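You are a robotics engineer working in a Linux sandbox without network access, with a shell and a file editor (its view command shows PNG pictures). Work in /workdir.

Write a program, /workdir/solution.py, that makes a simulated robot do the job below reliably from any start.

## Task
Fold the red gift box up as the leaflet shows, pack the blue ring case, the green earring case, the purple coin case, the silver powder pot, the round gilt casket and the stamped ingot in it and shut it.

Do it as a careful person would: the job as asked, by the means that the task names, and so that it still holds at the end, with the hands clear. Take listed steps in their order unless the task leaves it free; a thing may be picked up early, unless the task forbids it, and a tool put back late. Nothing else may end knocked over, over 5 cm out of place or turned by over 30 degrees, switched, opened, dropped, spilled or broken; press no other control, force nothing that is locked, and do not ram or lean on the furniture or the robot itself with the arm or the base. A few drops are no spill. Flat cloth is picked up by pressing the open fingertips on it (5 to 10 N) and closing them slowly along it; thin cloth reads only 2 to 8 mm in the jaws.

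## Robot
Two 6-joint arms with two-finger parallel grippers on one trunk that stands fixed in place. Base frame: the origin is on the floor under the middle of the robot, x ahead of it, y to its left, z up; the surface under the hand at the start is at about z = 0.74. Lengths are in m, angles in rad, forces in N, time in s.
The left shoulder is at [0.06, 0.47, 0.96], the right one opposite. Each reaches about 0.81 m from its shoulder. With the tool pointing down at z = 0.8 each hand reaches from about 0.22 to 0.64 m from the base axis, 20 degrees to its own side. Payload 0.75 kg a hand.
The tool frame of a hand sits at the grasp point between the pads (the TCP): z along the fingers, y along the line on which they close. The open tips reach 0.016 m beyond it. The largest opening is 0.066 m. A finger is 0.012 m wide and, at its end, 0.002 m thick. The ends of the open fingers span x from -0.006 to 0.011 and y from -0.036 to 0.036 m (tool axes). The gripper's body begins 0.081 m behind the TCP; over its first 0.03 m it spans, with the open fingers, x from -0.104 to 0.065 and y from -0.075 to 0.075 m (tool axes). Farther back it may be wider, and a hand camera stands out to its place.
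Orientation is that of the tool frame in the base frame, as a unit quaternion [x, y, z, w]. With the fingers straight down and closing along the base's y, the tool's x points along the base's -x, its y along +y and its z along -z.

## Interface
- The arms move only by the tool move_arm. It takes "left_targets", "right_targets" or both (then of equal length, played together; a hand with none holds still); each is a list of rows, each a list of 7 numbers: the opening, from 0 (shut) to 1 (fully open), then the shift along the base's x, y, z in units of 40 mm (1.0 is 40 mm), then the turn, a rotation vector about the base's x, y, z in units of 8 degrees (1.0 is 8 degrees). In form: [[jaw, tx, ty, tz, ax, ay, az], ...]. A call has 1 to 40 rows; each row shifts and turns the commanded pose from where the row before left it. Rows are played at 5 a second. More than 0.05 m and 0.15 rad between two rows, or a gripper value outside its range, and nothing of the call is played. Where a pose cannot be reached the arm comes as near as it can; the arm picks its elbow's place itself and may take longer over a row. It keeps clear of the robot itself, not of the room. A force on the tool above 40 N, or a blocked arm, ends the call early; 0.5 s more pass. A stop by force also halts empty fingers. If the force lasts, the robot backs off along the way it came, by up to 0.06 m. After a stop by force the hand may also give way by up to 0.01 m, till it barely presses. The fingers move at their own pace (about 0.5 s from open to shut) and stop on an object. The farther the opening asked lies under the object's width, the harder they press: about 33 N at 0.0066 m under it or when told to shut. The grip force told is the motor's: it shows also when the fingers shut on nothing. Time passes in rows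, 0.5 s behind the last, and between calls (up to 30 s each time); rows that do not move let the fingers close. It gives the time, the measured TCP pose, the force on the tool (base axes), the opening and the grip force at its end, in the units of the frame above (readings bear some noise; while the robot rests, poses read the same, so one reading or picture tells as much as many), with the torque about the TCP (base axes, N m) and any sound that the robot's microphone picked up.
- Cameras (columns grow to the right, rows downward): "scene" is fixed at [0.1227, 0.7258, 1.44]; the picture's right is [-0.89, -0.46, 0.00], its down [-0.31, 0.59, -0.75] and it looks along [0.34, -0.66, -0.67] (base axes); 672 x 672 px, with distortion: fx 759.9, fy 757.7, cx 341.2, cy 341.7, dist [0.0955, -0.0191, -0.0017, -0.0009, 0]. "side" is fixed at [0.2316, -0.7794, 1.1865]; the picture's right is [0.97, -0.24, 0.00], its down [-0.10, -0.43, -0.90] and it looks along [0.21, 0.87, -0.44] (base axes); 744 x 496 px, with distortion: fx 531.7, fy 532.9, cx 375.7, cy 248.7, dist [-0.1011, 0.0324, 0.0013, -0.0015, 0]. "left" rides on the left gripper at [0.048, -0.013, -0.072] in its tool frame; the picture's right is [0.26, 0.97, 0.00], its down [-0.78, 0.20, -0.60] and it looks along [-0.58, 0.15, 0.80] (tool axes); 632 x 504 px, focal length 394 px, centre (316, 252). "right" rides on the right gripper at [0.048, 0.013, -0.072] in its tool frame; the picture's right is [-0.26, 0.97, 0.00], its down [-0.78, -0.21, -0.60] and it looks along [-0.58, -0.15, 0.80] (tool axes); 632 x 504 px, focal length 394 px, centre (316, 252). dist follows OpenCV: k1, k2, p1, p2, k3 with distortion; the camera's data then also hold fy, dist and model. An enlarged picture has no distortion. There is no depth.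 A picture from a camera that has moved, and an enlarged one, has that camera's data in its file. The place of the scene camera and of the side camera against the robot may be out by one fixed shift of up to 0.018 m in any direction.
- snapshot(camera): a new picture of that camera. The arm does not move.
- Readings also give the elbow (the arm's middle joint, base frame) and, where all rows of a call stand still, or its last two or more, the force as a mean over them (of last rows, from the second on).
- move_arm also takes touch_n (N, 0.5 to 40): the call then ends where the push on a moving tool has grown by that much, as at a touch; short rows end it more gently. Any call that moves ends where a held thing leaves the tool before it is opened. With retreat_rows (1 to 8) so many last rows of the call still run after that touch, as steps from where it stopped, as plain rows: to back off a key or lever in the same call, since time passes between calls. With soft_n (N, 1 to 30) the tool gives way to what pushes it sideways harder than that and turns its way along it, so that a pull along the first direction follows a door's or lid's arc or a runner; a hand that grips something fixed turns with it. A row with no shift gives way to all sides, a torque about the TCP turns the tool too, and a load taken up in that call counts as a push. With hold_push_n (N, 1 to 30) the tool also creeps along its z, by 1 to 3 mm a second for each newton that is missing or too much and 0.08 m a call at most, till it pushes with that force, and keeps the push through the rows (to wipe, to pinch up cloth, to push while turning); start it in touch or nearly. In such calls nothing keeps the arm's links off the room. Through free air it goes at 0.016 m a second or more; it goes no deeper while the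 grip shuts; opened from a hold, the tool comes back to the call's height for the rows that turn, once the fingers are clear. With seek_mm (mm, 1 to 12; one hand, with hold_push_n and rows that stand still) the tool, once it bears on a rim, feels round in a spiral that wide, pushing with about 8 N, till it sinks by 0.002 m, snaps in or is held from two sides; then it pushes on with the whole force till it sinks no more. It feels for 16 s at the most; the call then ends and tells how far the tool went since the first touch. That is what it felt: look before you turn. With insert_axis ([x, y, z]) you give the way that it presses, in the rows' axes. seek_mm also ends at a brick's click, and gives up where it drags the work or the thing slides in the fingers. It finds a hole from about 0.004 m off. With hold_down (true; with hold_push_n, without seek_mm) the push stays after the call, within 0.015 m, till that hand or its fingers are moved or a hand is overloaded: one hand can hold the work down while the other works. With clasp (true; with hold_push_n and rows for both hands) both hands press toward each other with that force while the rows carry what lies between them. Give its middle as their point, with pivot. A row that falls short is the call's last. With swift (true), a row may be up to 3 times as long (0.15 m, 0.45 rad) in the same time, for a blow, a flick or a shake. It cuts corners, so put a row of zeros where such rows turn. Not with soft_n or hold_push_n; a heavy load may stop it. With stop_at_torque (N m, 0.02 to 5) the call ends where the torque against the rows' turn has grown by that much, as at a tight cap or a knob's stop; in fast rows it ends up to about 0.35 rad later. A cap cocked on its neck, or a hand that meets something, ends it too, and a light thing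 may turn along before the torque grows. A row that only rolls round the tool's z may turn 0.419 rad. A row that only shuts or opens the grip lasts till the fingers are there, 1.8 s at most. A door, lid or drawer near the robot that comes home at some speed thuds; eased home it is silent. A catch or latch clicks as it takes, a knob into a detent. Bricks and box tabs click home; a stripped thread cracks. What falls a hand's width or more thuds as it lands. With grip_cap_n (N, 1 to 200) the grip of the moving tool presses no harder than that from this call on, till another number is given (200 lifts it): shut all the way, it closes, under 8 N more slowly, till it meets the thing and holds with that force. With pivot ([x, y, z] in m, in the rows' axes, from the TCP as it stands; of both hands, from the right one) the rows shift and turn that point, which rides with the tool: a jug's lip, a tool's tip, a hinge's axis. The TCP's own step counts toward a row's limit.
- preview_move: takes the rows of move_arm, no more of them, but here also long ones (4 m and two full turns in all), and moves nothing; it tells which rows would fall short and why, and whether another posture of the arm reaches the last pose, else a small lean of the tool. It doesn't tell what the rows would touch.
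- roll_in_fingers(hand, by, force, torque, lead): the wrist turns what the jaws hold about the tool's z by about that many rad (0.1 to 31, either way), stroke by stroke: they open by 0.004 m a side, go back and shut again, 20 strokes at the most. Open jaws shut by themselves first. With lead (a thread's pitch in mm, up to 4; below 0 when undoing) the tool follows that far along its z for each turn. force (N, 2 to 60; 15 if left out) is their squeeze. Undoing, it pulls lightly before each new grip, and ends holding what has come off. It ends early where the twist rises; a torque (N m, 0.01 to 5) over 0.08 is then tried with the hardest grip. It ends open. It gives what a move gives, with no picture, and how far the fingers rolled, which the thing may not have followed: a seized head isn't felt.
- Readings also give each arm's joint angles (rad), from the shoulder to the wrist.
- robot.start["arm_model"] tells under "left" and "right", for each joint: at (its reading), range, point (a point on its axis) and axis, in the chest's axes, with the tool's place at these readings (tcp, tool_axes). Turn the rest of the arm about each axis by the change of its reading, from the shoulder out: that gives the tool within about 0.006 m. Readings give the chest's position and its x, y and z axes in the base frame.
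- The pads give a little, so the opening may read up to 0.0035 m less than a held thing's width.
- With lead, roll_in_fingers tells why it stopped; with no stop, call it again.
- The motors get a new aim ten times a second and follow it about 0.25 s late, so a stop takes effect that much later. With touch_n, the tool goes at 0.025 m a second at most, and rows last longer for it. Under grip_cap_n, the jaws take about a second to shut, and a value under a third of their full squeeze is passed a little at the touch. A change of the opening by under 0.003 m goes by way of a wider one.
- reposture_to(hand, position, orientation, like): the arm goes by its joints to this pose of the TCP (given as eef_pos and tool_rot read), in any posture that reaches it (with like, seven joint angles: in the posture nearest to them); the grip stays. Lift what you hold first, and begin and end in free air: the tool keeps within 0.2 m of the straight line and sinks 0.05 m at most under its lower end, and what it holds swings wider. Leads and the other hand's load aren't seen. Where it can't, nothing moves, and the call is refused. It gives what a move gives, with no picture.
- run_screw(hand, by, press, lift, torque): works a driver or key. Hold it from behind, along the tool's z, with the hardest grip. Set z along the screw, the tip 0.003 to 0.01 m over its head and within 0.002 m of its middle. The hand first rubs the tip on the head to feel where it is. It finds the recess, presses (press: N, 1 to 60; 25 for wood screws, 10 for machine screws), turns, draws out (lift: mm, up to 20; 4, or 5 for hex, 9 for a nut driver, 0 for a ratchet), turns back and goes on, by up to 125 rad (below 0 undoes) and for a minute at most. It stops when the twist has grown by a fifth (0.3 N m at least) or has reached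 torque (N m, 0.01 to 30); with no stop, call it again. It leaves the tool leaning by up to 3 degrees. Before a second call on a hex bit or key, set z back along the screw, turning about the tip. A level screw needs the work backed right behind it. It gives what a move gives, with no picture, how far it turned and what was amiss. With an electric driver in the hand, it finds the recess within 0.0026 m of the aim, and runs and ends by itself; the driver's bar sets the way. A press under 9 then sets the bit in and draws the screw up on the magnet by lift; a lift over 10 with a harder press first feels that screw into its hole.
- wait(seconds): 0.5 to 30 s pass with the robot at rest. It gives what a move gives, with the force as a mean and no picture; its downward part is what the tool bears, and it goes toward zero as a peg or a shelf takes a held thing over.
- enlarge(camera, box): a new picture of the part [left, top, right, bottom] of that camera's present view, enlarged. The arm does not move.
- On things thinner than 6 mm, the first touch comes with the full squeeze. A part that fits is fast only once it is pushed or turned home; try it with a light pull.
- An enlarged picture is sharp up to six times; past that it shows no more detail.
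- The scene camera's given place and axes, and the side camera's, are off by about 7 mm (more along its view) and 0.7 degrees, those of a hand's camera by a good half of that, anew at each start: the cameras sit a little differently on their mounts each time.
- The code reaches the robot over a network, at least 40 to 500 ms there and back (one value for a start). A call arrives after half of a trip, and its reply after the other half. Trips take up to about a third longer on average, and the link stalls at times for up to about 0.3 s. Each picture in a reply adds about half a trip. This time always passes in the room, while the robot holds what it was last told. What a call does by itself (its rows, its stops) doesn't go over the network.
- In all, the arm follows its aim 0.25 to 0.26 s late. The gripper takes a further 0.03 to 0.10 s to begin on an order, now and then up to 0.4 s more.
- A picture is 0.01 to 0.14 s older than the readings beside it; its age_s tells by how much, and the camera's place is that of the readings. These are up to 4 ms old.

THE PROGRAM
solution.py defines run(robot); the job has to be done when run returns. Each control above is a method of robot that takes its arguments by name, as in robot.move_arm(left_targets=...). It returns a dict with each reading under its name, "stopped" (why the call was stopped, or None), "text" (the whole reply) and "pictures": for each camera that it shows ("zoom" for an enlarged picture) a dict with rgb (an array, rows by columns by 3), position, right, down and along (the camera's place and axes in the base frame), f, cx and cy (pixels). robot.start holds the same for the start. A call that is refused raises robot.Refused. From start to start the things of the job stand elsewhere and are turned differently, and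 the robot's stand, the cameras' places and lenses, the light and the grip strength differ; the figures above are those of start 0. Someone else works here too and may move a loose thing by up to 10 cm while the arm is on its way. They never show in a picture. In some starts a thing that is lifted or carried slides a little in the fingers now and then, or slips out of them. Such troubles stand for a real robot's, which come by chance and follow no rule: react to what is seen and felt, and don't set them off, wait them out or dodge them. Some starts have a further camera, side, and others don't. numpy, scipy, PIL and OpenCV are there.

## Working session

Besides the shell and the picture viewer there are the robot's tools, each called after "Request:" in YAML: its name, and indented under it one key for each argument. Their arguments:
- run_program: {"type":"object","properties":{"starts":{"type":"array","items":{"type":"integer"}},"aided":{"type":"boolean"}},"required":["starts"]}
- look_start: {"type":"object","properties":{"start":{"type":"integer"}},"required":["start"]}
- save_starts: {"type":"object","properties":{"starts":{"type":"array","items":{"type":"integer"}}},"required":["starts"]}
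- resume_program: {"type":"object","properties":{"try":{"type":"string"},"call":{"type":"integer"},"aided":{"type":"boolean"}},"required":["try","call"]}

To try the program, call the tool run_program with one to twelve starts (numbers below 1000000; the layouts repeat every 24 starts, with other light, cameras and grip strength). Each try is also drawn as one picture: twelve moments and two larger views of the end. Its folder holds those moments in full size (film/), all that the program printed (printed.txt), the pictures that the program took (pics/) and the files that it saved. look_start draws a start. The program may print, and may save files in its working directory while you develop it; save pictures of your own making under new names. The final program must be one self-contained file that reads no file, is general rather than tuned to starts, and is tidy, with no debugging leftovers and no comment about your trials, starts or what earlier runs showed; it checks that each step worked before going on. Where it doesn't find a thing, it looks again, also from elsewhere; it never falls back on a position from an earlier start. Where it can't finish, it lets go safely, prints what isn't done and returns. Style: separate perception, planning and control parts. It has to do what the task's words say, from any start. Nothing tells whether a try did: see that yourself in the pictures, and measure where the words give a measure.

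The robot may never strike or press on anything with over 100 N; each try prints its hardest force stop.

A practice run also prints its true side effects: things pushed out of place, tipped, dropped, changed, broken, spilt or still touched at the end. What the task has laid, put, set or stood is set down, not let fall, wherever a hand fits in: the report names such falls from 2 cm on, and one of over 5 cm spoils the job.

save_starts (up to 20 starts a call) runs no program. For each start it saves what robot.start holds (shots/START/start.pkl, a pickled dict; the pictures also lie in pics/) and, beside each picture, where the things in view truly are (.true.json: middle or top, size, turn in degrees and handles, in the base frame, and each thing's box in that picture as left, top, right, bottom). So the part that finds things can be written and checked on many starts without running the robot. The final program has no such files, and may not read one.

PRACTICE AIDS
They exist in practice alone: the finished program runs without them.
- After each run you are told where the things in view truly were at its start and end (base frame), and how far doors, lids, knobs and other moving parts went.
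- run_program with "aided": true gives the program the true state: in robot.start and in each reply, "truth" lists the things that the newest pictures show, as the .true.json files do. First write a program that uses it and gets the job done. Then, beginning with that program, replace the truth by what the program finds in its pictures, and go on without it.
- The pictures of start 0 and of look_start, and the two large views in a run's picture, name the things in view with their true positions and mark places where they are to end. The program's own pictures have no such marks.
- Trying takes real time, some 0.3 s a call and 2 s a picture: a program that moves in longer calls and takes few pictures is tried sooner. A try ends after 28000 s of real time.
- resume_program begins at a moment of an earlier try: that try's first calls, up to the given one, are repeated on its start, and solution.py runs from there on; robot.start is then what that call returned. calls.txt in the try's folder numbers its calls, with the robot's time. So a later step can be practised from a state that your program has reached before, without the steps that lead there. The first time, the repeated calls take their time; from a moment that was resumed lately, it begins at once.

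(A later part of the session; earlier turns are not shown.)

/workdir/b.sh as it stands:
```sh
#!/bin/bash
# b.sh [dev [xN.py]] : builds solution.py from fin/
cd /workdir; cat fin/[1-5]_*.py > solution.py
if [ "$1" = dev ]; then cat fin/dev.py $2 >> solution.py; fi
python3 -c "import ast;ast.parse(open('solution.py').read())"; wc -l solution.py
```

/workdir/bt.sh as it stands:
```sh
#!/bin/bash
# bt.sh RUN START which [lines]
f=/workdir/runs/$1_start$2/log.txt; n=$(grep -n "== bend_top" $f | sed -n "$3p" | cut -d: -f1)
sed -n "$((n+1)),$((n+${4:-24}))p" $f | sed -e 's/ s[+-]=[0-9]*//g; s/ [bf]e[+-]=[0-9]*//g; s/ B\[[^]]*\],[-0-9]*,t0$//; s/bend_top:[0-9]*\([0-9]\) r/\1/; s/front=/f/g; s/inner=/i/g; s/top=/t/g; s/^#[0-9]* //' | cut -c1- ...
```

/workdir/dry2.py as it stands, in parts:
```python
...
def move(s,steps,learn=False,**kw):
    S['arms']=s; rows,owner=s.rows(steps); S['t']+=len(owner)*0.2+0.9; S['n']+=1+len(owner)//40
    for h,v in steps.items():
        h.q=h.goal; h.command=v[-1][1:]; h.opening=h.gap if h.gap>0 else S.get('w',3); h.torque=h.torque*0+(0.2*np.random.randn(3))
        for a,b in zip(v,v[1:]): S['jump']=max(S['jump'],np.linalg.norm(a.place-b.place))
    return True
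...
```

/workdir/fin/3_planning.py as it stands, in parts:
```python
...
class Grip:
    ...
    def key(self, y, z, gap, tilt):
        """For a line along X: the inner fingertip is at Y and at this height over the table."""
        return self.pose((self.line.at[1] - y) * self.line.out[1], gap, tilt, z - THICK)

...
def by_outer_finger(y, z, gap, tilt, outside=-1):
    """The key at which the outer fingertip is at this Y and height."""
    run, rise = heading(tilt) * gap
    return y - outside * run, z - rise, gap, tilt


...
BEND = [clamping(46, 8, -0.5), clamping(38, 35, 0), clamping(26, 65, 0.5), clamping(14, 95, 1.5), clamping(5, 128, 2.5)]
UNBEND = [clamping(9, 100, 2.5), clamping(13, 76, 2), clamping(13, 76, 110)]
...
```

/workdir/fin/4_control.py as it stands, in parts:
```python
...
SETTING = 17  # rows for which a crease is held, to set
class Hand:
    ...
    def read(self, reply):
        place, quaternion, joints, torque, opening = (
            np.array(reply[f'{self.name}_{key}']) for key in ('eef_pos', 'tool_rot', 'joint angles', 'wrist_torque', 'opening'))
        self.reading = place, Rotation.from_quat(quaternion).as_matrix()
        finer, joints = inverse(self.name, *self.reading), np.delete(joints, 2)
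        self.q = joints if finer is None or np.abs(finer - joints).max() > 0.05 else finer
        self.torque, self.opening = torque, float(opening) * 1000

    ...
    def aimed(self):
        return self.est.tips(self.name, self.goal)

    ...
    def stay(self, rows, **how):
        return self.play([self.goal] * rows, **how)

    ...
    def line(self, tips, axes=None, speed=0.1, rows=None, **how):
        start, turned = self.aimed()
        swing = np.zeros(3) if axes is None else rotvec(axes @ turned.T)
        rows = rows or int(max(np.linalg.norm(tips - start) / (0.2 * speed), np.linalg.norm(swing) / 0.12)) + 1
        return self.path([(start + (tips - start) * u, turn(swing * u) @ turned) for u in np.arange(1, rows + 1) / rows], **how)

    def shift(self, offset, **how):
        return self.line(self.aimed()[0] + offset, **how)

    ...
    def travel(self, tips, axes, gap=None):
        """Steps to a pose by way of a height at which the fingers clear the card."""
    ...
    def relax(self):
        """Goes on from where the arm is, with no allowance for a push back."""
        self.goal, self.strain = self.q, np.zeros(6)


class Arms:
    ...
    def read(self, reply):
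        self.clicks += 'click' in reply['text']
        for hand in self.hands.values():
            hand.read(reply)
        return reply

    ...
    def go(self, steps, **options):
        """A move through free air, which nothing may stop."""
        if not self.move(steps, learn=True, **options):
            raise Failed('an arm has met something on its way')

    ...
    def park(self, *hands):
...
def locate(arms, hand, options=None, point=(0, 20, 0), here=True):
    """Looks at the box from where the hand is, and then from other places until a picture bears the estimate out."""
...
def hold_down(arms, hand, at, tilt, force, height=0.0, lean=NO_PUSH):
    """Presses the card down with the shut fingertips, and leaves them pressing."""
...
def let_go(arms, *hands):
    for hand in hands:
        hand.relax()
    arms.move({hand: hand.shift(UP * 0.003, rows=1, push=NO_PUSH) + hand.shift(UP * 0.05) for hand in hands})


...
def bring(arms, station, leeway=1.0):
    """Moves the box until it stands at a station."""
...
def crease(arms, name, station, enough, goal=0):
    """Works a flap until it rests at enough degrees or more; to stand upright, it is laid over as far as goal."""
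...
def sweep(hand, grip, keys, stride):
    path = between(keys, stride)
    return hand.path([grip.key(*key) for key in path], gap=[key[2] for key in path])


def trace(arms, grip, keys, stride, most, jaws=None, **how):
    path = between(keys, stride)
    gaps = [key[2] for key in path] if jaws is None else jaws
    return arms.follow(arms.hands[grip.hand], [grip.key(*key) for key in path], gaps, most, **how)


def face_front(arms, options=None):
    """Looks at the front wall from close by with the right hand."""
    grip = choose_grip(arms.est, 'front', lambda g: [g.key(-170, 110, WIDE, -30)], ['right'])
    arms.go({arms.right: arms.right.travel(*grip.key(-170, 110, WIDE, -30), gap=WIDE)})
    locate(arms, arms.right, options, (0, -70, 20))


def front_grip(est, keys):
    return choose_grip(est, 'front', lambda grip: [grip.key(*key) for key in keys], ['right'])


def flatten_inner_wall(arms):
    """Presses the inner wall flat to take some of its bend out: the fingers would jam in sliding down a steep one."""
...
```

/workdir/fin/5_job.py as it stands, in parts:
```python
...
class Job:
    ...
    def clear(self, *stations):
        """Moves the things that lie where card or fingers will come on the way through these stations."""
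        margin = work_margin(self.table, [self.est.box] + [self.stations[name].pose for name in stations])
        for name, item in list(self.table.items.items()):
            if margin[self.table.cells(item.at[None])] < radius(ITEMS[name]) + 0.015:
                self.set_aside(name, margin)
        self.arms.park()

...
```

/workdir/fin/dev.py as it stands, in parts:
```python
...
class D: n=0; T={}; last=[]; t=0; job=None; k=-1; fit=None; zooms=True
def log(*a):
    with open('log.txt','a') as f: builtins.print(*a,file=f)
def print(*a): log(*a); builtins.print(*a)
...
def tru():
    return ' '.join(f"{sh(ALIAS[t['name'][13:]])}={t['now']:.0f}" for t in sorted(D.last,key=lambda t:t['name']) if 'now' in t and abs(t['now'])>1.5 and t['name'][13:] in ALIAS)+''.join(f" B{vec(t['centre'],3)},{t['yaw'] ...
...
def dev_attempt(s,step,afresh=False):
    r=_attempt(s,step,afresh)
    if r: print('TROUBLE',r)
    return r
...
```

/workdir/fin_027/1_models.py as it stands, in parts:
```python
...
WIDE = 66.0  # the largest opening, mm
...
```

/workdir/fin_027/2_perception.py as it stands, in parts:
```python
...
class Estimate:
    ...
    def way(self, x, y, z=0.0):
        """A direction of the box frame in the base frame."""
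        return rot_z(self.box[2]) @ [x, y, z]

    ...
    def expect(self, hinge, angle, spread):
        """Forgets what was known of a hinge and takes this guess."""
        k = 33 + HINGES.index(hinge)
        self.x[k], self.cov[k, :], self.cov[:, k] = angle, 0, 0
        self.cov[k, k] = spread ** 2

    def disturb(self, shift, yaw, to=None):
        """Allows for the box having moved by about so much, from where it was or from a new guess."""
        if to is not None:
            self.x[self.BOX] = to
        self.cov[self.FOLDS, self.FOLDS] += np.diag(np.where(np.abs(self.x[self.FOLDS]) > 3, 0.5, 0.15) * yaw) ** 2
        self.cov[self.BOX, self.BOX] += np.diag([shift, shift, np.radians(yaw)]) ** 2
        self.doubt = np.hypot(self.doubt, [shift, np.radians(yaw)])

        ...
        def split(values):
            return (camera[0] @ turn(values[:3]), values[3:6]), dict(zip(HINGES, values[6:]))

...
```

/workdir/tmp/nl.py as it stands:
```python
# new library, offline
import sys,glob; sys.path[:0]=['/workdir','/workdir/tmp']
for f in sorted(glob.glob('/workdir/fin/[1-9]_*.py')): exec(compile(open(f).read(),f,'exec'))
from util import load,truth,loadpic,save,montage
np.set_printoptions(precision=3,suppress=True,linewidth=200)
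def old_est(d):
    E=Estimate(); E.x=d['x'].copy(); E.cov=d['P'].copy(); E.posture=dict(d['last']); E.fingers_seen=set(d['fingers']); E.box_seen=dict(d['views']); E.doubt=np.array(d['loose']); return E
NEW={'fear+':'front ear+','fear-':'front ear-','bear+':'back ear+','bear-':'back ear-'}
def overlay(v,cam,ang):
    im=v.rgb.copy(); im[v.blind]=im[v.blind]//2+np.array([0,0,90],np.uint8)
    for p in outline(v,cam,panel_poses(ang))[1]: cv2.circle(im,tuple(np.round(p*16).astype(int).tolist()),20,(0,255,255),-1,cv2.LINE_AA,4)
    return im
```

```bash
cd /workdir; for a in "35 1" "26 2" "39 2"; do echo "-- $a"; ./bt.sh 028 $a 17; done
```

```text
-- 35 1
5 at[6 -129 26] e[1.1 2.0 1.0] F[-6 -4 6] o55.7 | i38 t2
5 at[4 -131 40] e[-1.4 1.0 -1.0] F[5 4 -7] o50.0 | i39 t2
5 at[8 -129 59] e[3.0 -1.9 -1.4] F[-0 -1 -9] o40.5 | f9 i48 t5
5 at[4 -114 78] e[-0.7 2.1 2.0] F[0 -0 -7] o30.3 | i38 t2
6 at[6 -119 67] e[1.3 -0.1 1.3] F[-7 -4 2] o22.3 | i38 t2
6 at[4 -114 59] e[-0.5 0.4 1.5] F[-4 -3 3] o11.6 | i38 t2
6 at[5 -109 48] e[0.3 0.8 -0.7] F[-5 -3 4] o9.7 | i38 t2
6 at[3 -108 43] e[-1.6 -0.9 -1.4] F[2 -1 4] o9.7 | i38 t2
6 at[6 -103 39] e[1.4 0.3 0.7] F[-7 -3 3] o10.7 | i38 t2
6 at[4 -102 36] e[-0.9 -0.3 0.3] F[-1 0 4] o10.7 | i38 t2
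7 at[2 -103 34] e[-2.0 -0.9 -1.9] F[-4 -1 4] o0.0 | i38 t2
7 at[3 -103 32] e[-1.5 0.6 -1.3] F[1 0 -6] o0.0 | i38 t2
7 at[6 -105 32] e[0.9 0.9 1.4] F[-8 -5 3] o0.0 | i38 t2
7 at[4 -109 27] e[-0.9 -0.7 0.5] F[-7 -7 1] o0.0 | i38 t2
7 at[6 -113 24] e[0.7 -1.5 0.6] F[-7 -6 2] o0.0 | i38 t2
7 at[5 -113 19] e[0.2 -0.2 0.2] F[-7 -7 2] o0.0 | i38 t2
7 at[5 -114 15] e[-0.4 0.3 -0.4] F[-8 -8 2] o0.0 | i38 t2
-- 26 2
5 at[5 -131 26] e[0.1 0.2 0.6] F[-7 -5 5] o56.2 | f5 i18
5 at[4 -132 39] e[-0.9 -0.5 -2.3] F[8 3 -9] o49.9 | f10 i21 t2
5 at[6 -129 60] e[1.0 -1.9 -1.0] F[0 -2 -8] o40.5 | f19 i29 t5
5 at[6 -118 74] e[1.2 -2.2 -1.9] F[-0 -1 -8] o31.1 | f29 i37 t7
6 at[7 -119 69] e[2.0 -0.4 2.9] F[-9 -6 3] o22.2 | f27 i42 t8
6 at[6 -121 49] e[1.0 -6.4 -8.4] F[-7 -8 5] o22.6 | f21 i41 t8
6 at[7 -111 51] e[1.9 -1.7 3.0] F[-7 -10 7] o22.8 | f26 i51 t11
6 at[8 -111 43] e[3.2 -3.6 -0.3] F[3 -7 8] o22.9 | f19 i63 t14
6 at[9 -117 32] e[4.3 -13.7 -5.5] F[-10 -19 10] o14.1 | f6 i72 t14
6 at[12 -114 34] e[7.5 -12.6 -1.0] F[-10 -26 10] o15.6 | f7 i73 t14
6 at[13 -113 35] e[8.3 -11.2 -0.4] F[-6 -28 12] o15.6 | f8 i72 t14
6 at[13 -112 35] e[8.4 -11.0 -0.1] F[-8 -27 10] o15.6 | f8 i71 t14
6 at[13 -112 35] e[8.5 -10.7 0.1] F[-10 -26 8] o15.6 | f8 i71 t14
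7 at[14 -112 35] e[0.1 0.1 0.1] F[-9 -22 10] o15.6 | f8 i71 t14
4 at[11 -156 90] e[1.3 -2.5 -1.5] F[10 4 -7] o29.4 | f11 i40 t3
look locate:1616 r ok 51/55 m0,0 31/35 1.3s B[0.4100 -0.0473 2.0] f11 t29 i12 | i40 t3
let_go:1649 l at[12 55 51] e[-0.8 1.0 -4.4] F[8 -8 -7] o0.0 | i40 t3
-- 39 2
5 at[7 -133 24] e[2.1 -1.6 -0.6] F[-6 -2 4] o55.5 | i20 t2
5 at[3 -133 39] e[-1.7 -1.3 -2.4] F[8 3 -8] o49.6 | f4 i28 t4
5 at[7 -129 60] e[1.9 -1.2 -0.4] F[1 -0 -9] o40.4 | f13 i38 t7
5 at[6 -120 76] e[1.5 -3.5 -0.0] F[1 -1 -8] o30.5 | f22 i45 t9 B[0.410 -0.052 0.743],1,t1
6 at[6 -118 69] e[1.2 0.7 2.5] F[-7 -6 3] o23.2 | f19 i53 t10
6 at[7 -115 60] e[2.3 -1.1 2.4] F[-7 -8 5] o22.8 | f13 i63 t12
6 at[8 -110 49] e[3.1 -0.4 0.6] F[-2 -6 8] o22.9 | f13 i72 t13
6 at[8 -110 45] e[3.0 -2.3 0.7] F[-1 -6 6] o22.8 | f8 i80 t13
6 at[8 -111 36] e[3.0 -7.3 -1.9] F[-0 -9 8] o14.1 | f2 i90 t14
6 at[8 -104 34] e[2.9 -2.8 -1.4] F[-8 -15 7] o16.0 | i104 t13
6 at[8 -104 34] e[2.8 -2.5 -0.9] F[8 -8 -4] o16.0 | f2 i105 t13
6 at[8 -103 37] e[2.6 -1.1 1.8] F[12 -7 -3] o16.2 | f6 i105 t11
6 at[7 -101 37] e[2.3 0.4 1.9] F[-2 -13 6] o16.3 | f6 i107 t11
7 at[6 -101 36] e[-1.0 0.5 -0.8] F[3 -12 4] o15.2 | f5 i108 t11
4 at[3 -142 91] e[0.7 0.4 -1.7] F[7 4 -5] o30.3 | f8 i64 t3
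look locate:1616 r ok 106/118 m0,0 80/92 1.2s B[0.4067 -0.0481 0.3] f-2 t56 i20 | i64 t3
== roll_inner_wall  t=863
```

```bash
cd /workdir; cp -r fin fin_028; cat > x29.py <<'E'

def O(*keys): return [by_outer_finger(*k) for k in keys]
HEAD=O((-182,34,56,-42),(-180,6,56,-42),(-152,6,56,-42),(-150,24,50,-42),(-144,32,42,-42))
WAYS={'early':HEAD+O((-130,16,32,-42),(-129,17,10,-42),(-124.5,25,10,-41),(-119.5,34.5,10,-38),(-112,42,10,-35)),
      'late':HEAD+O((-130,16,36,-42),(-124.5,25,36,-41),(-119,34,36,-38),(-112,41,36,-35),(-112,41,10,-35)),
      'twice':HEAD+O((-132,18,36,-42),(-125,28,36,-42),(-124,29,20,-42),(-113,17,20,-44),(-108,25,20,-40),(-106,30,11,-36))}
def clamp_test(arms,way,bend):
    est,hand=arms.est,arms.right; keys=WAYS[way]; log('== clamp',way,'|',tru())
    grip=front_grip(est,keys+BEND+UNBEND)
    arms.go({hand:hand.travel(*grip.key(*keys[0]),gap=keys[0][2])},grip_cap_n=40)
    ok=arms.move({hand:sweep(hand,grip,keys[:5],7)})
    for leg in zip(keys[4:],keys[5:]): ok=ok and arms.move({hand:sweep(hand,grip,leg,5)})
    ok=ok and trace(arms,grip,[keys[-1],BEND[0]],4,20,11,exact=True) and arms.move({hand:hand.stay(4,gap=0)}) and 1<hand.opening<6
    log('   clamped',ok)
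    if ok and bend and trace(arms,grip,BEND,6,25):
        arms.move({hand:hand.stay(SETTING)}); hand.relax()
        arms.move({hand:sweep(hand,grip,BEND[-1:]+UNBEND[:2],7)+hand.stay(2,gap=30)+hand.line(*grip.key(*UNBEND[2]),gap=WIDE)})
    else:
        hand.relax(); arms.move({hand:hand.stay(3,gap=30)+hand.shift(-hand.aimed()[1][:,2]*0.07)})
    est.disturb(0.004,1.5)
    for hinge,angle,spread in (('front',15,15),('top',55 if bend else 4,25 if bend else 3),('inner',17,12)): est.expect(hinge,angle,spread)
    face_front(arms,[{'front':f,'top':55 if bend else 4,'inner':17} for f in (0,10,20,30)])
def test(job):
    arms,est=job.arms,job.est; st=job.stations['front']; job.clear('front'); locate(arms,arms.left,here=False)
    ks=[0,1,2,3,4,5,6,8,9,10,11,12]; i=ks.index(D.k); way=list(WAYS)[i%3]; kind=i//3
    crease(arms,'inner',st,(14,24,24,14)[kind])
    def hold():
        bring(arms,st,2); locate(arms,arms.left,here=False); hold_down(arms,arms.left,(10,50),44,24,lean=est.way(0,-2)); face_front(arms)
    hold()
    if kind==2: flatten_inner_wall(arms)
    clamp_test(arms,way,kind!=3)
    if kind==3:
        flatten_inner_wall(arms); let_go(arms,arms.left); arms.park()
        crease(arms,'inner',st,40); hold(); clamp_test(arms,way,True)
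    let_go(arms,arms.left); arms.park()
Job.steps=lambda s:[('survey',s.survey),('test',partial(test,s))]
Job.attempt=lambda s,step,afresh=False:None if afresh else dev_attempt(s,step)
E
./b.sh dev x29.py; python3 - <<'E'
exec(open('/workdir/tmp/nl.py').read())
import json
s=open('/workdir/x29.py').read().split('def clamp_test')[0]; exec(s)
print(np.round(WAYS['early'],1), BEND[0])
E
```

```text
2503 solution.py
[[-140.4   71.5   56.   -42. ]
 [-138.4   43.5   56.   -42. ]
 [-110.4   43.5   56.   -42. ]
 [-112.8   57.5   50.   -42. ]
 [-112.8   60.1   42.   -42. ]
 [-106.2   37.4   32.   -42. ]
 [-121.6   23.7   10.   -42. ]
 [-117.    31.6   10.   -41. ]
 [-111.6   40.7   10.   -38. ]
 [-103.8   47.7   10.   -35. ]] (np.float64(-101.35505078542664), np.float64(34.90446211872913), 0, -36)
```

Request:
run_program:
  starts: [0,1,2,3,4,5,6,8,9,10,11,12]
  aided: true

```text
start 0: the program ran to its end; ended at 276 s after 124 calls; force stops 0; side effects: none; picture: runs/029_start0/film.png
truly, at the start (base frame, m): red gift box middle [0.438, -0.005, 0.741], turned 19.0 degrees; blue ring case middle [0.552, 0.461, 0.75], turned 47.0 degrees; red gift box inside top [0.438, -0.004, 0.743], turned 19.0 degrees; green earring case middle [0.59, 0.241, 0.749], turned -49.0 degrees; purple coin case middle [0.335, -0.35, 0.748], turned 166.0 degrees; silver powder pot middle [0.438, 0.351, 0.75], turned -133.0 degrees; round gilt casket middle [0.392, -0.256, 0.75], turned -58.0 degrees; stamped ingot middle [0.494, -0.247, 0.748], turned -142.0 degrees; red gift box left front ear middle [0.356, -0.134, 0.741], turned to -0.0 degrees (shut 90.0, open 0.0); red gift box left side middle [0.325, -0.044, 0.741], turned to 0.0 degrees (shut 90.0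, open 0.0); red gift box left lid wing middle [0.275, 0.132, 0.741], turned to 0.0 degrees (shut 90.0, open 0.0); red gift box lid middle [0.38, 0.165, 0.741], turned to -0.0 degrees (shut 90.0, open 0.0); red gift box left back ear middle [0.295, 0.043, 0.741], turned to 0.0 degrees (shut 90.0, open 0.0); red gift box back wall middle [0.408, 0.082, 0.741], turned to -0.0 degrees (shut 90.0, open 0.0); red gift box lid flap middle [0.353, 0.244, 0.741], turned to 0.0 degrees (shut 90.0, open 0.0); red gift box front wall middle [0.469, -0.093, 0.741], turned to -0.0 degrees (shut 90.0, open 0.0)
truly, at the end (base frame, m): red gift box middle [0.416, -0.047, 0.741], turned 8.0 degrees; blue ring case middle [0.552, 0.461, 0.75], turned 47.0 degrees; red gift box inside top [0.416, -0.045, 0.743], turned 8.0 degrees; green earring case middle [0.59, 0.241, 0.749], turned -49.0 degrees; purple coin case middle [0.335, -0.35, 0.748], turned 166.0 degrees; silver powder pot middle [0.438, 0.351, 0.75], turned -133.0 degrees; round gilt casket middle [0.419, -0.338, 0.75], turned -58.0 degrees; stamped ingot middle [0.499, -0.328, 0.748], turned -150.0 degrees; red gift box lid flap middle [0.381, 0.214, 0.742], turned to 0.2 degrees (shut 90.0, open 0.0); red gift box inner wall middle [0.432, -0.163, 0.781], turned to 17.5 degrees (shut 90.0, open 0.0); red gift box left front ear middle [0.31, -0.157, 0.742], turned to 0.3 degrees (shut 90.0, open 0.0); red gift box wall top middle [0.432, -0.162, 0.755], turned to 59.4 degrees (shut 90.0, open 0.0); red gift box front wall middle [0.429, -0.138, 0.747], turned to 12.6 degrees (shut 90.0, open 0.0); red gift box lid middle [0.392, 0.132, 0.741], turned to -0.0 degrees (shut 90.0, open 0.0); red gift box left lid wing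 middle [0.283, 0.12, 0.742], turned to 0.3 degrees (shut 90.0, open 0.0); red gift box right lid wing middle [0.5, 0.149, 0.742], turned to 0.2 degrees (shut 90.0, open 0.0)
truly, parts that move: red gift box left front ear turns from 90 (shut) to 0 (open) degrees: -0 at the start, -0 to 0.3 on the way, 0.3 at the end; red gift box left side turns from 90 (shut) to 0 (open) degrees: 0 at the start, 0 to 0.1 on the way, 0.1 at the end; red gift box left lid wing turns from 90 (shut) to 0 (open) degrees: 0 at the start, 0 to 0.3 on the way, 0.3 at the end; red gift box lid turns from 90 (shut) to 0 (open) degrees: -0 at the start, -0.3 to -0 on the way, -0 at the end; red gift box left back ear turns from 90 (shut) to 0 (open) degrees: 0 at the start, 0 to 1.3 on the way, 1.3 at the end; red gift box back wall turns from 90 (shut) to 0 (open) degrees: -0 at the start, -0 to 0.7 on the way, 0 at the end; red gift box lid flap turns from 90 (shut) to 0 (open) degrees: 0 at the start, 0 to 0.2 on the way, 0.2 at the end; red gift box front wall turns from 90 (shut) to 0 (open) degrees: -0 at the start, -0.4 to 61.4 on the way, 12.6 at the end
The box is folded, packed and shut.

start 1: the program ran to its end; ended at 215 s after 100 calls; force stops 0; side effects: none; picture: runs/029_start1/film.png
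truly, at the start (base frame, m): red gift box middle [0.475, 0.004, 0.741], turned -6.0 degrees; blue ring case middle [0.583, 0.388, 0.75], turned -68.0 degrees; red gift box inside top [0.475, 0.006, 0.743], turned -6.0 degrees; green earring case middle [0.32, 0.223, 0.749], turned 86.0 degrees; purple coin case middle [0.568, -0.333, 0.748], turned 163.0 degrees; silver powder pot middle [0.431, 0.338, 0.75], turned -172.0 degrees; round gilt casket middle [0.379, -0.24, 0.75], turned 47.0 degrees; stamped ingot middle [0.368, -0.331, 0.748], turned 59.0 degrees; red gift box inner wall middle [0.46, -0.141, 0.741], turned to -0.0 degrees (shut 90.0, open 0.0); red gift box left front ear middle [0.346, -0.078, 0.741], turned to -0.0 degrees (shut 90.0, open 0.0); red gift box wall top middle [0.463, -0.115, 0.741], turned to -0.0 degrees (shut 90.0, open 0.0); red gift box front wall middle [0.465, -0.088, 0.741], turned to -0.0 degrees (shut 90.0, open 0.0); red gift box left back ear middle [0.365, 0.108, 0.741], turned to 0.0 degrees (shut 90.0, open 0.0); red gift box left lid wing middle [0.384, 0.197, 0.741], turned to 0.0 degrees (shut 90.0, open 0.0); red gift box left side middle [0.355, 0.016, 0.741], turned to 0.0 degrees (shut 90.0, open 0.0); red gift box back wall middle [0.484, 0.097, 0.741], turned to -0.0 degrees (shut 90.0, open 0.0)
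truly, at the end (base frame, m): red gift box middle [0.408, -0.052, 0.741], turned -2.0 degrees; blue ring case middle [0.583, 0.388, 0.75], turned -68.0 degrees; red gift box inside top [0.408, -0.051, 0.743], turned -2.0 degrees; green earring case middle [0.334, 0.31, 0.749], turned 149.0 degrees; purple coin case middle [0.568, -0.333, 0.748], turned 163.0 degrees; silver powder pot middle [0.431, 0.338, 0.75], turned -172.0 degrees; round gilt casket middle [0.48, -0.283, 0.75], turned 47.0 degrees; stamped ingot middle [0.368, -0.331, 0.748], turned 59.0 degrees; red gift box inner wall middle [0.404, -0.164, 0.786], turned to 14.4 degrees (shut 90.0, open 0.0); red gift box lid flap middle [0.419, 0.211, 0.742], turned to 0.1 degrees (shut 90.0, open 0.0); red gift box wall top middle [0.404, -0.167, 0.76], turned to 64.8 degrees (shut 90.0, open 0.0); red gift box left lid wing middle [0.306, 0.135, 0.742], turned to 0.2 degrees (shut 90.0, open 0.0); red gift box left front ear middle [0.285, -0.143, 0.742], turned to 0.1 degrees (shut 90.0, open 0.0); red gift box front wall middle [0.405, -0.144, 0.749], turned to 18.3 degrees (shut 90.0, open 0.0); red gift box lid middle [0.415, 0.128, 0.742], turned to -0.0 degrees (shut 90.0, open 0.0); wooden cloth tray middle [0.455, -0.605, 0.75], turned 0.0 degrees
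truly, parts that move: red gift box inner wall turns from 90 (shut) to 0 (open) degrees: -0 at the start, -0 to 45.7 on the way, 14.4 at the end; red gift box left front ear turns from 90 (shut) to 0 (open) degrees: -0 at the start, -0 to 0.1 on the way, 0.1 at the end; red gift box wall top turns from 90 (shut) to 0 (open) degrees: -0 at the start, -0 to 112.9 on the way, 64.8 at the end; red gift box front wall turns from 90 (shut) to 0 (open) degrees: -0 at the start, -0.8 to 53.5 on the way, 18.3 at the end; red gift box left back ear turns from 90 (shut) to 0 (open) degrees: 0 at the start, 0 to 0.2 on the way, 0.2 at the end; red gift box left lid wing turns from 90 (shut) to 0 (open) degrees: 0 at the start, 0 to 0.2 on the way, 0.2 at the end; red gift box left side turns from 90 (shut) to 0 (open) degrees: 0 at the start, 0 to 0.2 on the way, 0.2 at the end; red gift box back wall turns from 90 (shut) to 0 (open) degrees: -0 at the start, -0.1 to 0.3 on the way, 0 at the end
The box is folded, packed and shut.

start 2: the program ran to its end; ended at 220 s after 107 calls; force stops 0; side effects: none; picture: runs/029_start2/film.png
truly, at the start (base frame, m): red gift box middle [0.425, 0.047, 0.741], turned -24.0 degrees; blue ring case middle [0.467, 0.39, 0.75], turned -166.0 degrees; red gift box inside top [0.426, 0.049, 0.743], turned -24.0 degrees; green earring case middle [0.371, 0.373, 0.749], turned 4.0 degrees; purple coin case middle [0.479, -0.193, 0.748], turned -29.0 degrees; silver powder pot middle [0.451, 0.467, 0.75], turned -173.0 degrees; round gilt casket middle [0.547, -0.199, 0.75], turned -59.0 degrees; stamped ingot middle [0.36, -0.398, 0.748], turned -117.0 degrees; red gift box left front ear middle [0.277,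 0.01, 0.741], turned to -0.0 degrees (shut 90.0, open 0.0); red gift box inner wall middle [0.365, -0.086, 0.741], turned to 0.0 degrees (shut 90.0, open 0.0); red gift box wall top middle [0.376, -0.062, 0.741], turned to -0.0 degrees (shut 90.0, open 0.0); red gift box front wall middle [0.387, -0.037, 0.741], turned to -0.0 degrees (shut 90.0, open 0.0); red gift box left side middle [0.316, 0.097, 0.741], turned to 0.0 degrees (shut 90.0, open 0.0); red gift box right front ear middle [0.495, -0.089, 0.741], turned to -0.0 degrees (shut 90.0, open 0.0); red gift box left back ear middle [0.354, 0.181, 0.741], turned to 0.0 degrees (shut 90.0, open 0.0); red gift box right side middle [0.534, -0.003, 0.741], turned to 0.0 degrees (shut 90.0, open 0.0)
truly, at the end (base frame, m): red gift box middle [0.408, -0.049, 0.741], turned -1.0 degrees; blue ring case middle [0.467, 0.39, 0.75], turned -166.0 degrees; red gift box inside top [0.408, -0.047, 0.743], turned -1.0 degrees; green earring case middle [0.371, 0.373, 0.749], turned 4.0 degrees; purple coin case middle [0.505, -0.287, 0.748], turned -61.0 degrees; silver powder pot middle [0.451, 0.467, 0.75], turned -173.0 degrees; round gilt casket middle [0.584, -0.297, 0.75], turned -58.0 degrees; stamped ingot middle [0.36, -0.398, 0.748], turned -117.0 degrees; red gift box inner wall middle [0.406, -0.165, 0.783], turned to 15.9 degrees (shut 90.0, open 0.0); red gift box lid flap middle [0.415, 0.214, 0.742], turned to 0.1 degrees (shut 90.0, open 0.0); red gift box wall top middle [0.406, -0.164, 0.757], turned to 60.7 degrees (shut 90.0, open 0.0); red gift box front wall middle [0.406, -0.141, 0.748], turned to 14.8 degrees (shut 90.0, open 0.0); red gift box left front ear middle [0.286, -0.141, 0.742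], turned to 0.1 degrees (shut 90.0, open 0.0); red gift box left lid wing middle [0.303, 0.137, 0.742], turned to 0.2 degrees (shut 90.0, open 0.0); wooden cloth tray middle [0.455, -0.555, 0.75], turned 0.0 degrees; red gift box lid middle [0.413, 0.131, 0.741], turned to -0.0 degrees (shut 90.0, open 0.0)
truly, parts that move: red gift box left front ear turns from 90 (shut) to 0 (open) degrees: -0 at the start, -0 to 0.1 on the way, 0.1 at the end; red gift box inner wall turns from 90 (shut) to 0 (open) degrees: 0 at the start, 0 to 45.4 on the way, 15.9 at the end; red gift box wall top turns from 90 (shut) to 0 (open) degrees: -0 at the start, -0 to 106.8 on the way, 60.7 at the end; red gift box front wall turns from 90 (shut) to 0 (open) degrees: -0 at the start, -0.6 to 51.7 on the way, 14.8 at the end; red gift box left side turns from 90 (shut) to 0 (open) degrees: 0 at the start, 0 to 0.1 on the way, 0.1 at the end; red gift box right front ear turns from 90 (shut) to 0 (open) degrees: -0 at the start, -0 to -0 on the way, 0 at the end; red gift box left back ear turns from 90 (shut) to 0 (open) degrees: 0 at the start, 0 to 0.7 on the way, 0.7 at the end; red gift box right side turns from 90 (shut) to 0 (open) degrees: 0 at the start, 0 to 0.2 on the way, 0.2 at the end
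The box is folded, packed and shut.

start 3: the program ran to its end; ended at 204 s after 91 calls; force stops 0; side effects: none; picture: runs/029_start3/film.png
truly, at the start (base frame, m): red gift box middle [0.447, -0.121, 0.741], turned -11.0 degrees; blue ring case middle [0.544, 0.217, 0.75], turned 103.0 degrees; red gift box inside top [0.447, -0.119, 0.743], turned -11.0 degrees; green earring case middle [0.403, 0.402, 0.749], turned 153.0 degrees; purple coin case middle [0.437, -0.362, 0.748], turned 47.0 degrees; silver powder pot middle [0.365, 0.329, 0.75], turned 140.0 degrees; round gilt casket middle [0.416, -0.472, 0.75], turned 180.0 degrees; stamped ingot middle [0.536, -0.367, 0.748], turned -124.0 degrees; red gift box wall top middle [0.425, -0.238, 0.741], turned to -0.0 degrees (shut 90.0, open 0.0); red gift box left lid wing middle [0.373, 0.079, 0.741], turned to 0.0 degrees (shut 90.0, open 0.0); red gift box front wall middle [0.43, -0.212, 0.741], turned to -0.0 degrees (shut 90.0, open 0.0); red gift box inner wall middle [0.42, -0.264, 0.741], turned to -0.0 degrees (shut 90.0, open 0.0); red gift box left back ear middle [0.346, -0.008, 0.741], turned to 0.0 degrees (shut 90.0, open 0.0); red gift box left front ear middle [0.312, -0.192, 0.741], turned to -0.0 degrees (shut 90.0, open 0.0); red gift box lid middle [0.48, 0.056, 0.741], turned to -0.0 degrees (shut 90.0, open 0.0); red gift box right front ear middle [0.547, -0.236, 0.741], turned to -0.0 degrees (shut 90.0, open 0.0)
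truly, at the end (base frame, m): red gift box middle [0.428, -0.05, 0.741], turned 0.0 degrees; blue ring case middle [0.561, 0.297, 0.75], turned -119.0 degrees; red gift box inside top [0.428, -0.048, 0.743], turned 0.0 degrees; green earring case middle [0.403, 0.402, 0.749], turned 153.0 degrees; purple coin case middle [0.437, -0.362, 0.748], turned 47.0 degrees; silver powder pot middle [0.365, 0.329, 0.75], turned 140.0 degrees; round gilt casket middle [0.416, -0.472, 0.75], turned 180.0 degrees; stamped ingot middle [0.536, -0.367, 0.748], turned -124.0 degrees; red gift box inner wall middle [0.427, -0.189, 0.764], turned to 36.6 degrees (shut 90.0, open 0.0); red gift box lid flap middle [0.429, 0.213, 0.742], turned to 0.2 degrees (shut 90.0, open 0.0); red gift box wall top middle [0.427, -0.169, 0.747], turned to 3.3 degrees (shut 90.0, open 0.0); red gift box left front ear middle [0.307, -0.144, 0.742], turned to 0.0 degrees (shut 90.0, open 0.0); red gift box left lid wing middle [0.319, 0.134, 0.742], turned to 0.2 degrees (shut 90.0, open 0.0); red gift box front wall middle [0.427, -0.143, 0.744], turned to 6.1 degrees (shut 90.0, open 0.0); red gift box lid middle [0.428, 0.13, 0.742], turned to -0.1 degrees (shut 90.0, open 0.0); red gift box right front ear middle [0.547, -0.145, 0.742], turned to 0.1 degrees (shut 90.0, open 0.0)
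truly, parts that move: red gift box wall top turns from 90 (shut) to 0 (open) degrees: -0 at the start, -0 to 10.7 on the way, 3.3 at the end; red gift box left lid wing turns from 90 (shut) to 0 (open) degrees: 0 at the start, 0 to 0.2 on the way, 0.2 at the end; red gift box front wall turns from 90 (shut) to 0 (open) degrees: -0 at the start, -0.6 to 21.9 on the way, 6.1 at the end; red gift box inner wall turns from 90 (shut) to 0 (open) degrees: -0 at the start, -0 to 76.5 on the way, 36.6 at the end; red gift box left back ear turns from 90 (shut) to 0 (open) degrees: 0 at the start, 0 to 0.9 on the way, 0.9 at the end; red gift box left front ear turns from 90 (shut) to 0 (open) degrees: -0 at the start, -0 to 0.1 on the way, 0 at the end; red gift box lid turns from 90 (shut) to 0 (open) degrees: -0 at the start, -0.3 to 0.1 on the way, -0.1 at the end; red gift box right front ear turns from 90 (shut) to 0 (open) degrees: -0 at the start, -0 to 0.1 on the way, 0.1 at the end
The box is folded, packed and shut.

start 4: the program ran to its end; ended at 234 s after 101 calls; force stops 0; side effects: none; picture: runs/029_start4/film.png
truly, at the start (base frame, m): red gift box middle [0.447, -0.114, 0.741], turned 13.0 degrees; blue ring case middle [0.497, 0.233, 0.75], turned -35.0 degrees; red gift box inside top [0.446, -0.113, 0.743], turned 13.0 degrees; green earring case middle [0.581, 0.237, 0.749], turned -33.0 degrees; purple coin case middle [0.474, -0.474, 0.748], turned 153.0 degrees; silver powder pot middle [0.379, 0.29, 0.75], turned -54.0 degrees; round gilt casket middle [0.482, -0.402, 0.75], turned -148.0 degrees; stamped ingot middle [0.305, -0.223, 0.748], turned 89.0 degrees; red gift box lid flap middle [0.388, 0.142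, 0.741], turned to 0.0 degrees (shut 90.0, open 0.0); red gift box left lid wing middle [0.299, 0.039, 0.741], turned to 0.0 degrees (shut 90.0, open 0.0); red gift box lid middle [0.406, 0.061, 0.741], turned to -0.0 degrees (shut 90.0, open 0.0); red gift box inner wall middle [0.48, -0.257, 0.741], turned to -0.0 degrees (shut 90.0, open 0.0); red gift box wall top middle [0.474, -0.231, 0.741], turned to -0.0 degrees (shut 90.0, open 0.0); red gift box back wall middle [0.426, -0.024, 0.741], turned to -0.0 degrees (shut 90.0, open 0.0); red gift box left front ear middle [0.351, -0.234, 0.741], turned to -0.0 degrees (shut 90.0, open 0.0); red gift box left back ear middle [0.309, -0.051, 0.741], turned to 0.0 degrees (shut 90.0, open 0.0)
truly, at the end (base frame, m): red gift box middle [0.421, -0.046, 0.741], turned 7.0 degrees; blue ring case middle [0.49, 0.315, 0.75], turned -32.0 degrees; red gift box inside top [0.421, -0.044, 0.743], turned 7.0 degrees; green earring case middle [0.581, 0.237, 0.749], turned -33.0 degrees; purple coin case middle [0.474, -0.474, 0.748], turned 153.0 degrees; silver powder pot middle [0.379, 0.29, 0.75], turned -54.0 degrees; round gilt casket middle [0.482, -0.402, 0.75], turned -148.0 degrees; stamped ingot middle [0.334, -0.329, 0.748], turned 29.0 degrees; red gift box lid flap middle [0.39, 0.216, 0.742], turned to 0.2 degrees (shut 90.0, open 0.0); red gift box inner wall middle [0.438, -0.184, 0.766], turned to 33.2 degrees (shut 90.0, open 0.0); red gift box left front ear middle [0.313, -0.154, 0.742], turned to 0.2 degrees (shut 90.0, open 0.0); red gift box wall top middle [0.435, -0.164, 0.749], turned to 2.3 degrees (shut 90.0, open 0.0); red gift box front wall middle [0.432, -0.138, 0.745], turned to 8.7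 degrees (shut 90.0, open 0.0); red gift box lid middle [0.4, 0.133, 0.742], turned to -0.2 degrees (shut 90.0, open 0.0); red gift box left lid wing middle [0.291, 0.123, 0.742], turned to 0.3 degrees (shut 90.0, open 0.0); red gift box right lid wing middle [0.508, 0.149, 0.742], turned to 0.4 degrees (shut 90.0, open 0.0)
truly, parts that move: red gift box lid flap turns from 90 (shut) to 0 (open) degrees: 0 at the start, 0 to 0.2 on the way, 0.2 at the end; red gift box left lid wing turns from 90 (shut) to 0 (open) degrees: 0 at the start, 0 to 0.3 on the way, 0.3 at the end; red gift box lid turns from 90 (shut) to 0 (open) degrees: -0 at the start, -0.2 to 0.1 on the way, -0.2 at the end; red gift box inner wall turns from 90 (shut) to 0 (open) degrees: -0 at the start, -0 to 69 on the way, 33.2 at the end; red gift box wall top turns from 90 (shut) to 0 (open) degrees: -0 at the start, -0 to 10.1 on the way, 2.3 at the end; red gift box back wall turns from 90 (shut) to 0 (open) degrees: -0 at the start, -0.1 to 1.8 on the way, 0.1 at the end; red gift box left front ear turns from 90 (shut) to 0 (open) degrees: -0 at the start, -0 to 0.2 on the way, 0.2 at the end; red gift box left back ear turns from 90 (shut) to 0 (open) degrees: 0 at the start, 0 to 1.3 on the way, 1.3 at the end
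The box is folded, packed and shut.

start 5: the program ran to its end; ended at 190 s after 92 calls; force stops 0; side effects: none; picture: runs/029_start5/film.png
truly, at the start (base frame, m): red gift box middle [0.456, -0.042, 0.741], turned 3.0 degrees; blue ring case middle [0.622, 0.405, 0.75], turned 167.0 degrees; red gift box inside top [0.456, -0.041, 0.743], turned 3.0 degrees; green earring case middle [0.334, 0.342, 0.749], turned 64.0 degrees; purple coin case middle [0.418, -0.273, 0.748], turned 38.0 degrees; silver powder pot middle [0.409, 0.334, 0.75], turned -176.0 degrees; round gilt casket middle [0.585, -0.263, 0.75], turned -178.0 degrees; stamped ingot middle [0.425, -0.357, 0.748], turned -3.0 degrees; red gift box left front ear middle [0.341, -0.143, 0.741], turned to -0.0 degrees (shut 90.0, open 0.0); red gift box left side middle [0.336, -0.049, 0.741], turned to 0.0 degrees (shut 90.0, open 0.0); red gift box lid middle [0.446, 0.138, 0.741], turned to -0.0 degrees (shut 90.0, open 0.0); red gift box left lid wing middle [0.337, 0.135, 0.741], turned to 0.0 degrees (shut 90.0, open 0.0); red gift box lid flap middle [0.442, 0.221, 0.741], turned to 0.0 degrees (shut 90.0, open 0.0); red gift box back wall middle [0.451, 0.05, 0.741], turned to -0.0 degrees (shut 90.0, open 0.0); red gift box front wall middle [0.461, -0.135, 0.741], turned to -0.0 degrees (shut 90.0, open 0.0); red gift box left back ear middle [0.331, 0.043, 0.741], turned to 0.0 degrees (shut 90.0, open 0.0)
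truly, at the end (base frame, m): red gift box middle [0.417, -0.05, 0.741], turned 1.0 degrees; blue ring case middle [0.622, 0.405, 0.75], turned 167.0 degrees; red gift box inside top [0.417, -0.048, 0.743], turned 1.0 degrees; green earring case middle [0.334, 0.342, 0.749], turned 64.0 degrees; purple coin case middle [0.499, -0.292, 0.748], turned 28.0 degrees; silver powder pot middle [0.409, 0.334, 0.75], turned -176.0 degrees; round gilt casket middle [0.585, -0.263, 0.75], turned -178.0 degrees; stamped ingot middle [0.425, -0.357, 0.748], turned -3.0 degrees; red gift box lid flap middle [0.412, 0.213, 0.742], turned to 0.1 degrees (shut 90.0, open 0.0); red gift box inner wall middle [0.42, -0.188, 0.765], turned to 36.7 degrees (shut 90.0, open 0.0); red gift box wall top middle [0.42, -0.169, 0.748], turned to 2.7 degrees (shut 90.0, open 0.0); red gift box left front ear middle [0.299, -0.147, 0.742], turned to 0.0 degrees (shut 90.0, open 0.0); red gift box left lid wing middle [0.304, 0.131, 0.742], turned to 0.2 degrees (shut 90.0, open 0.0); red gift box front wall middle [0.419, -0.142, 0.744], turned to 6.6 degrees (shut 90.0, open 0.0); red gift box lid middle [0.413, 0.13, 0.742], turned to -0.1 degrees (shut 90.0, open 0.0); wooden cloth tray middle [0.455, -0.605, 0.75], turned 0.0 degrees
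truly, parts that move: red gift box left front ear turns from 90 (shut) to 0 (open) degrees: -0 at the start, -0 to 0.1 on the way, 0 at the end; red gift box left side turns from 90 (shut) to 0 (open) degrees: 0 at the start, 0 to 0.2 on the way, 0.2 at the end; red gift box lid turns from 90 (shut) to 0 (open) degrees: -0 at the start, -0.3 to 0.1 on the way, -0.1 at the end; red gift box left lid wing turns from 90 (shut) to 0 (open) degrees: 0 at the start, 0 to 0.2 on the way, 0.2 at the end; red gift box lid flap turns from 90 (shut) to 0 (open) degrees: 0 at the start, 0 to 0.1 on the way, 0.1 at the end; red gift box back wall turns from 90 (shut) to 0 (open) degrees: -0 at the start, -0.1 to 1.2 on the way, 0.1 at the end; red gift box front wall turns from 90 (shut) to 0 (open) degrees: -0 at the start, -0.3 to 21 on the way, 6.6 at the end; red gift box left back ear turns from 90 (shut) to 0 (open) degrees: 0 at the start, 0 to 1.3 on the way, 1.3 at the end
The box is folded, packed and shut.

start 6: the program ran to its end; ended at 258 s after 109 calls; force stops 0; side effects: none; picture: runs/029_start6/film.png
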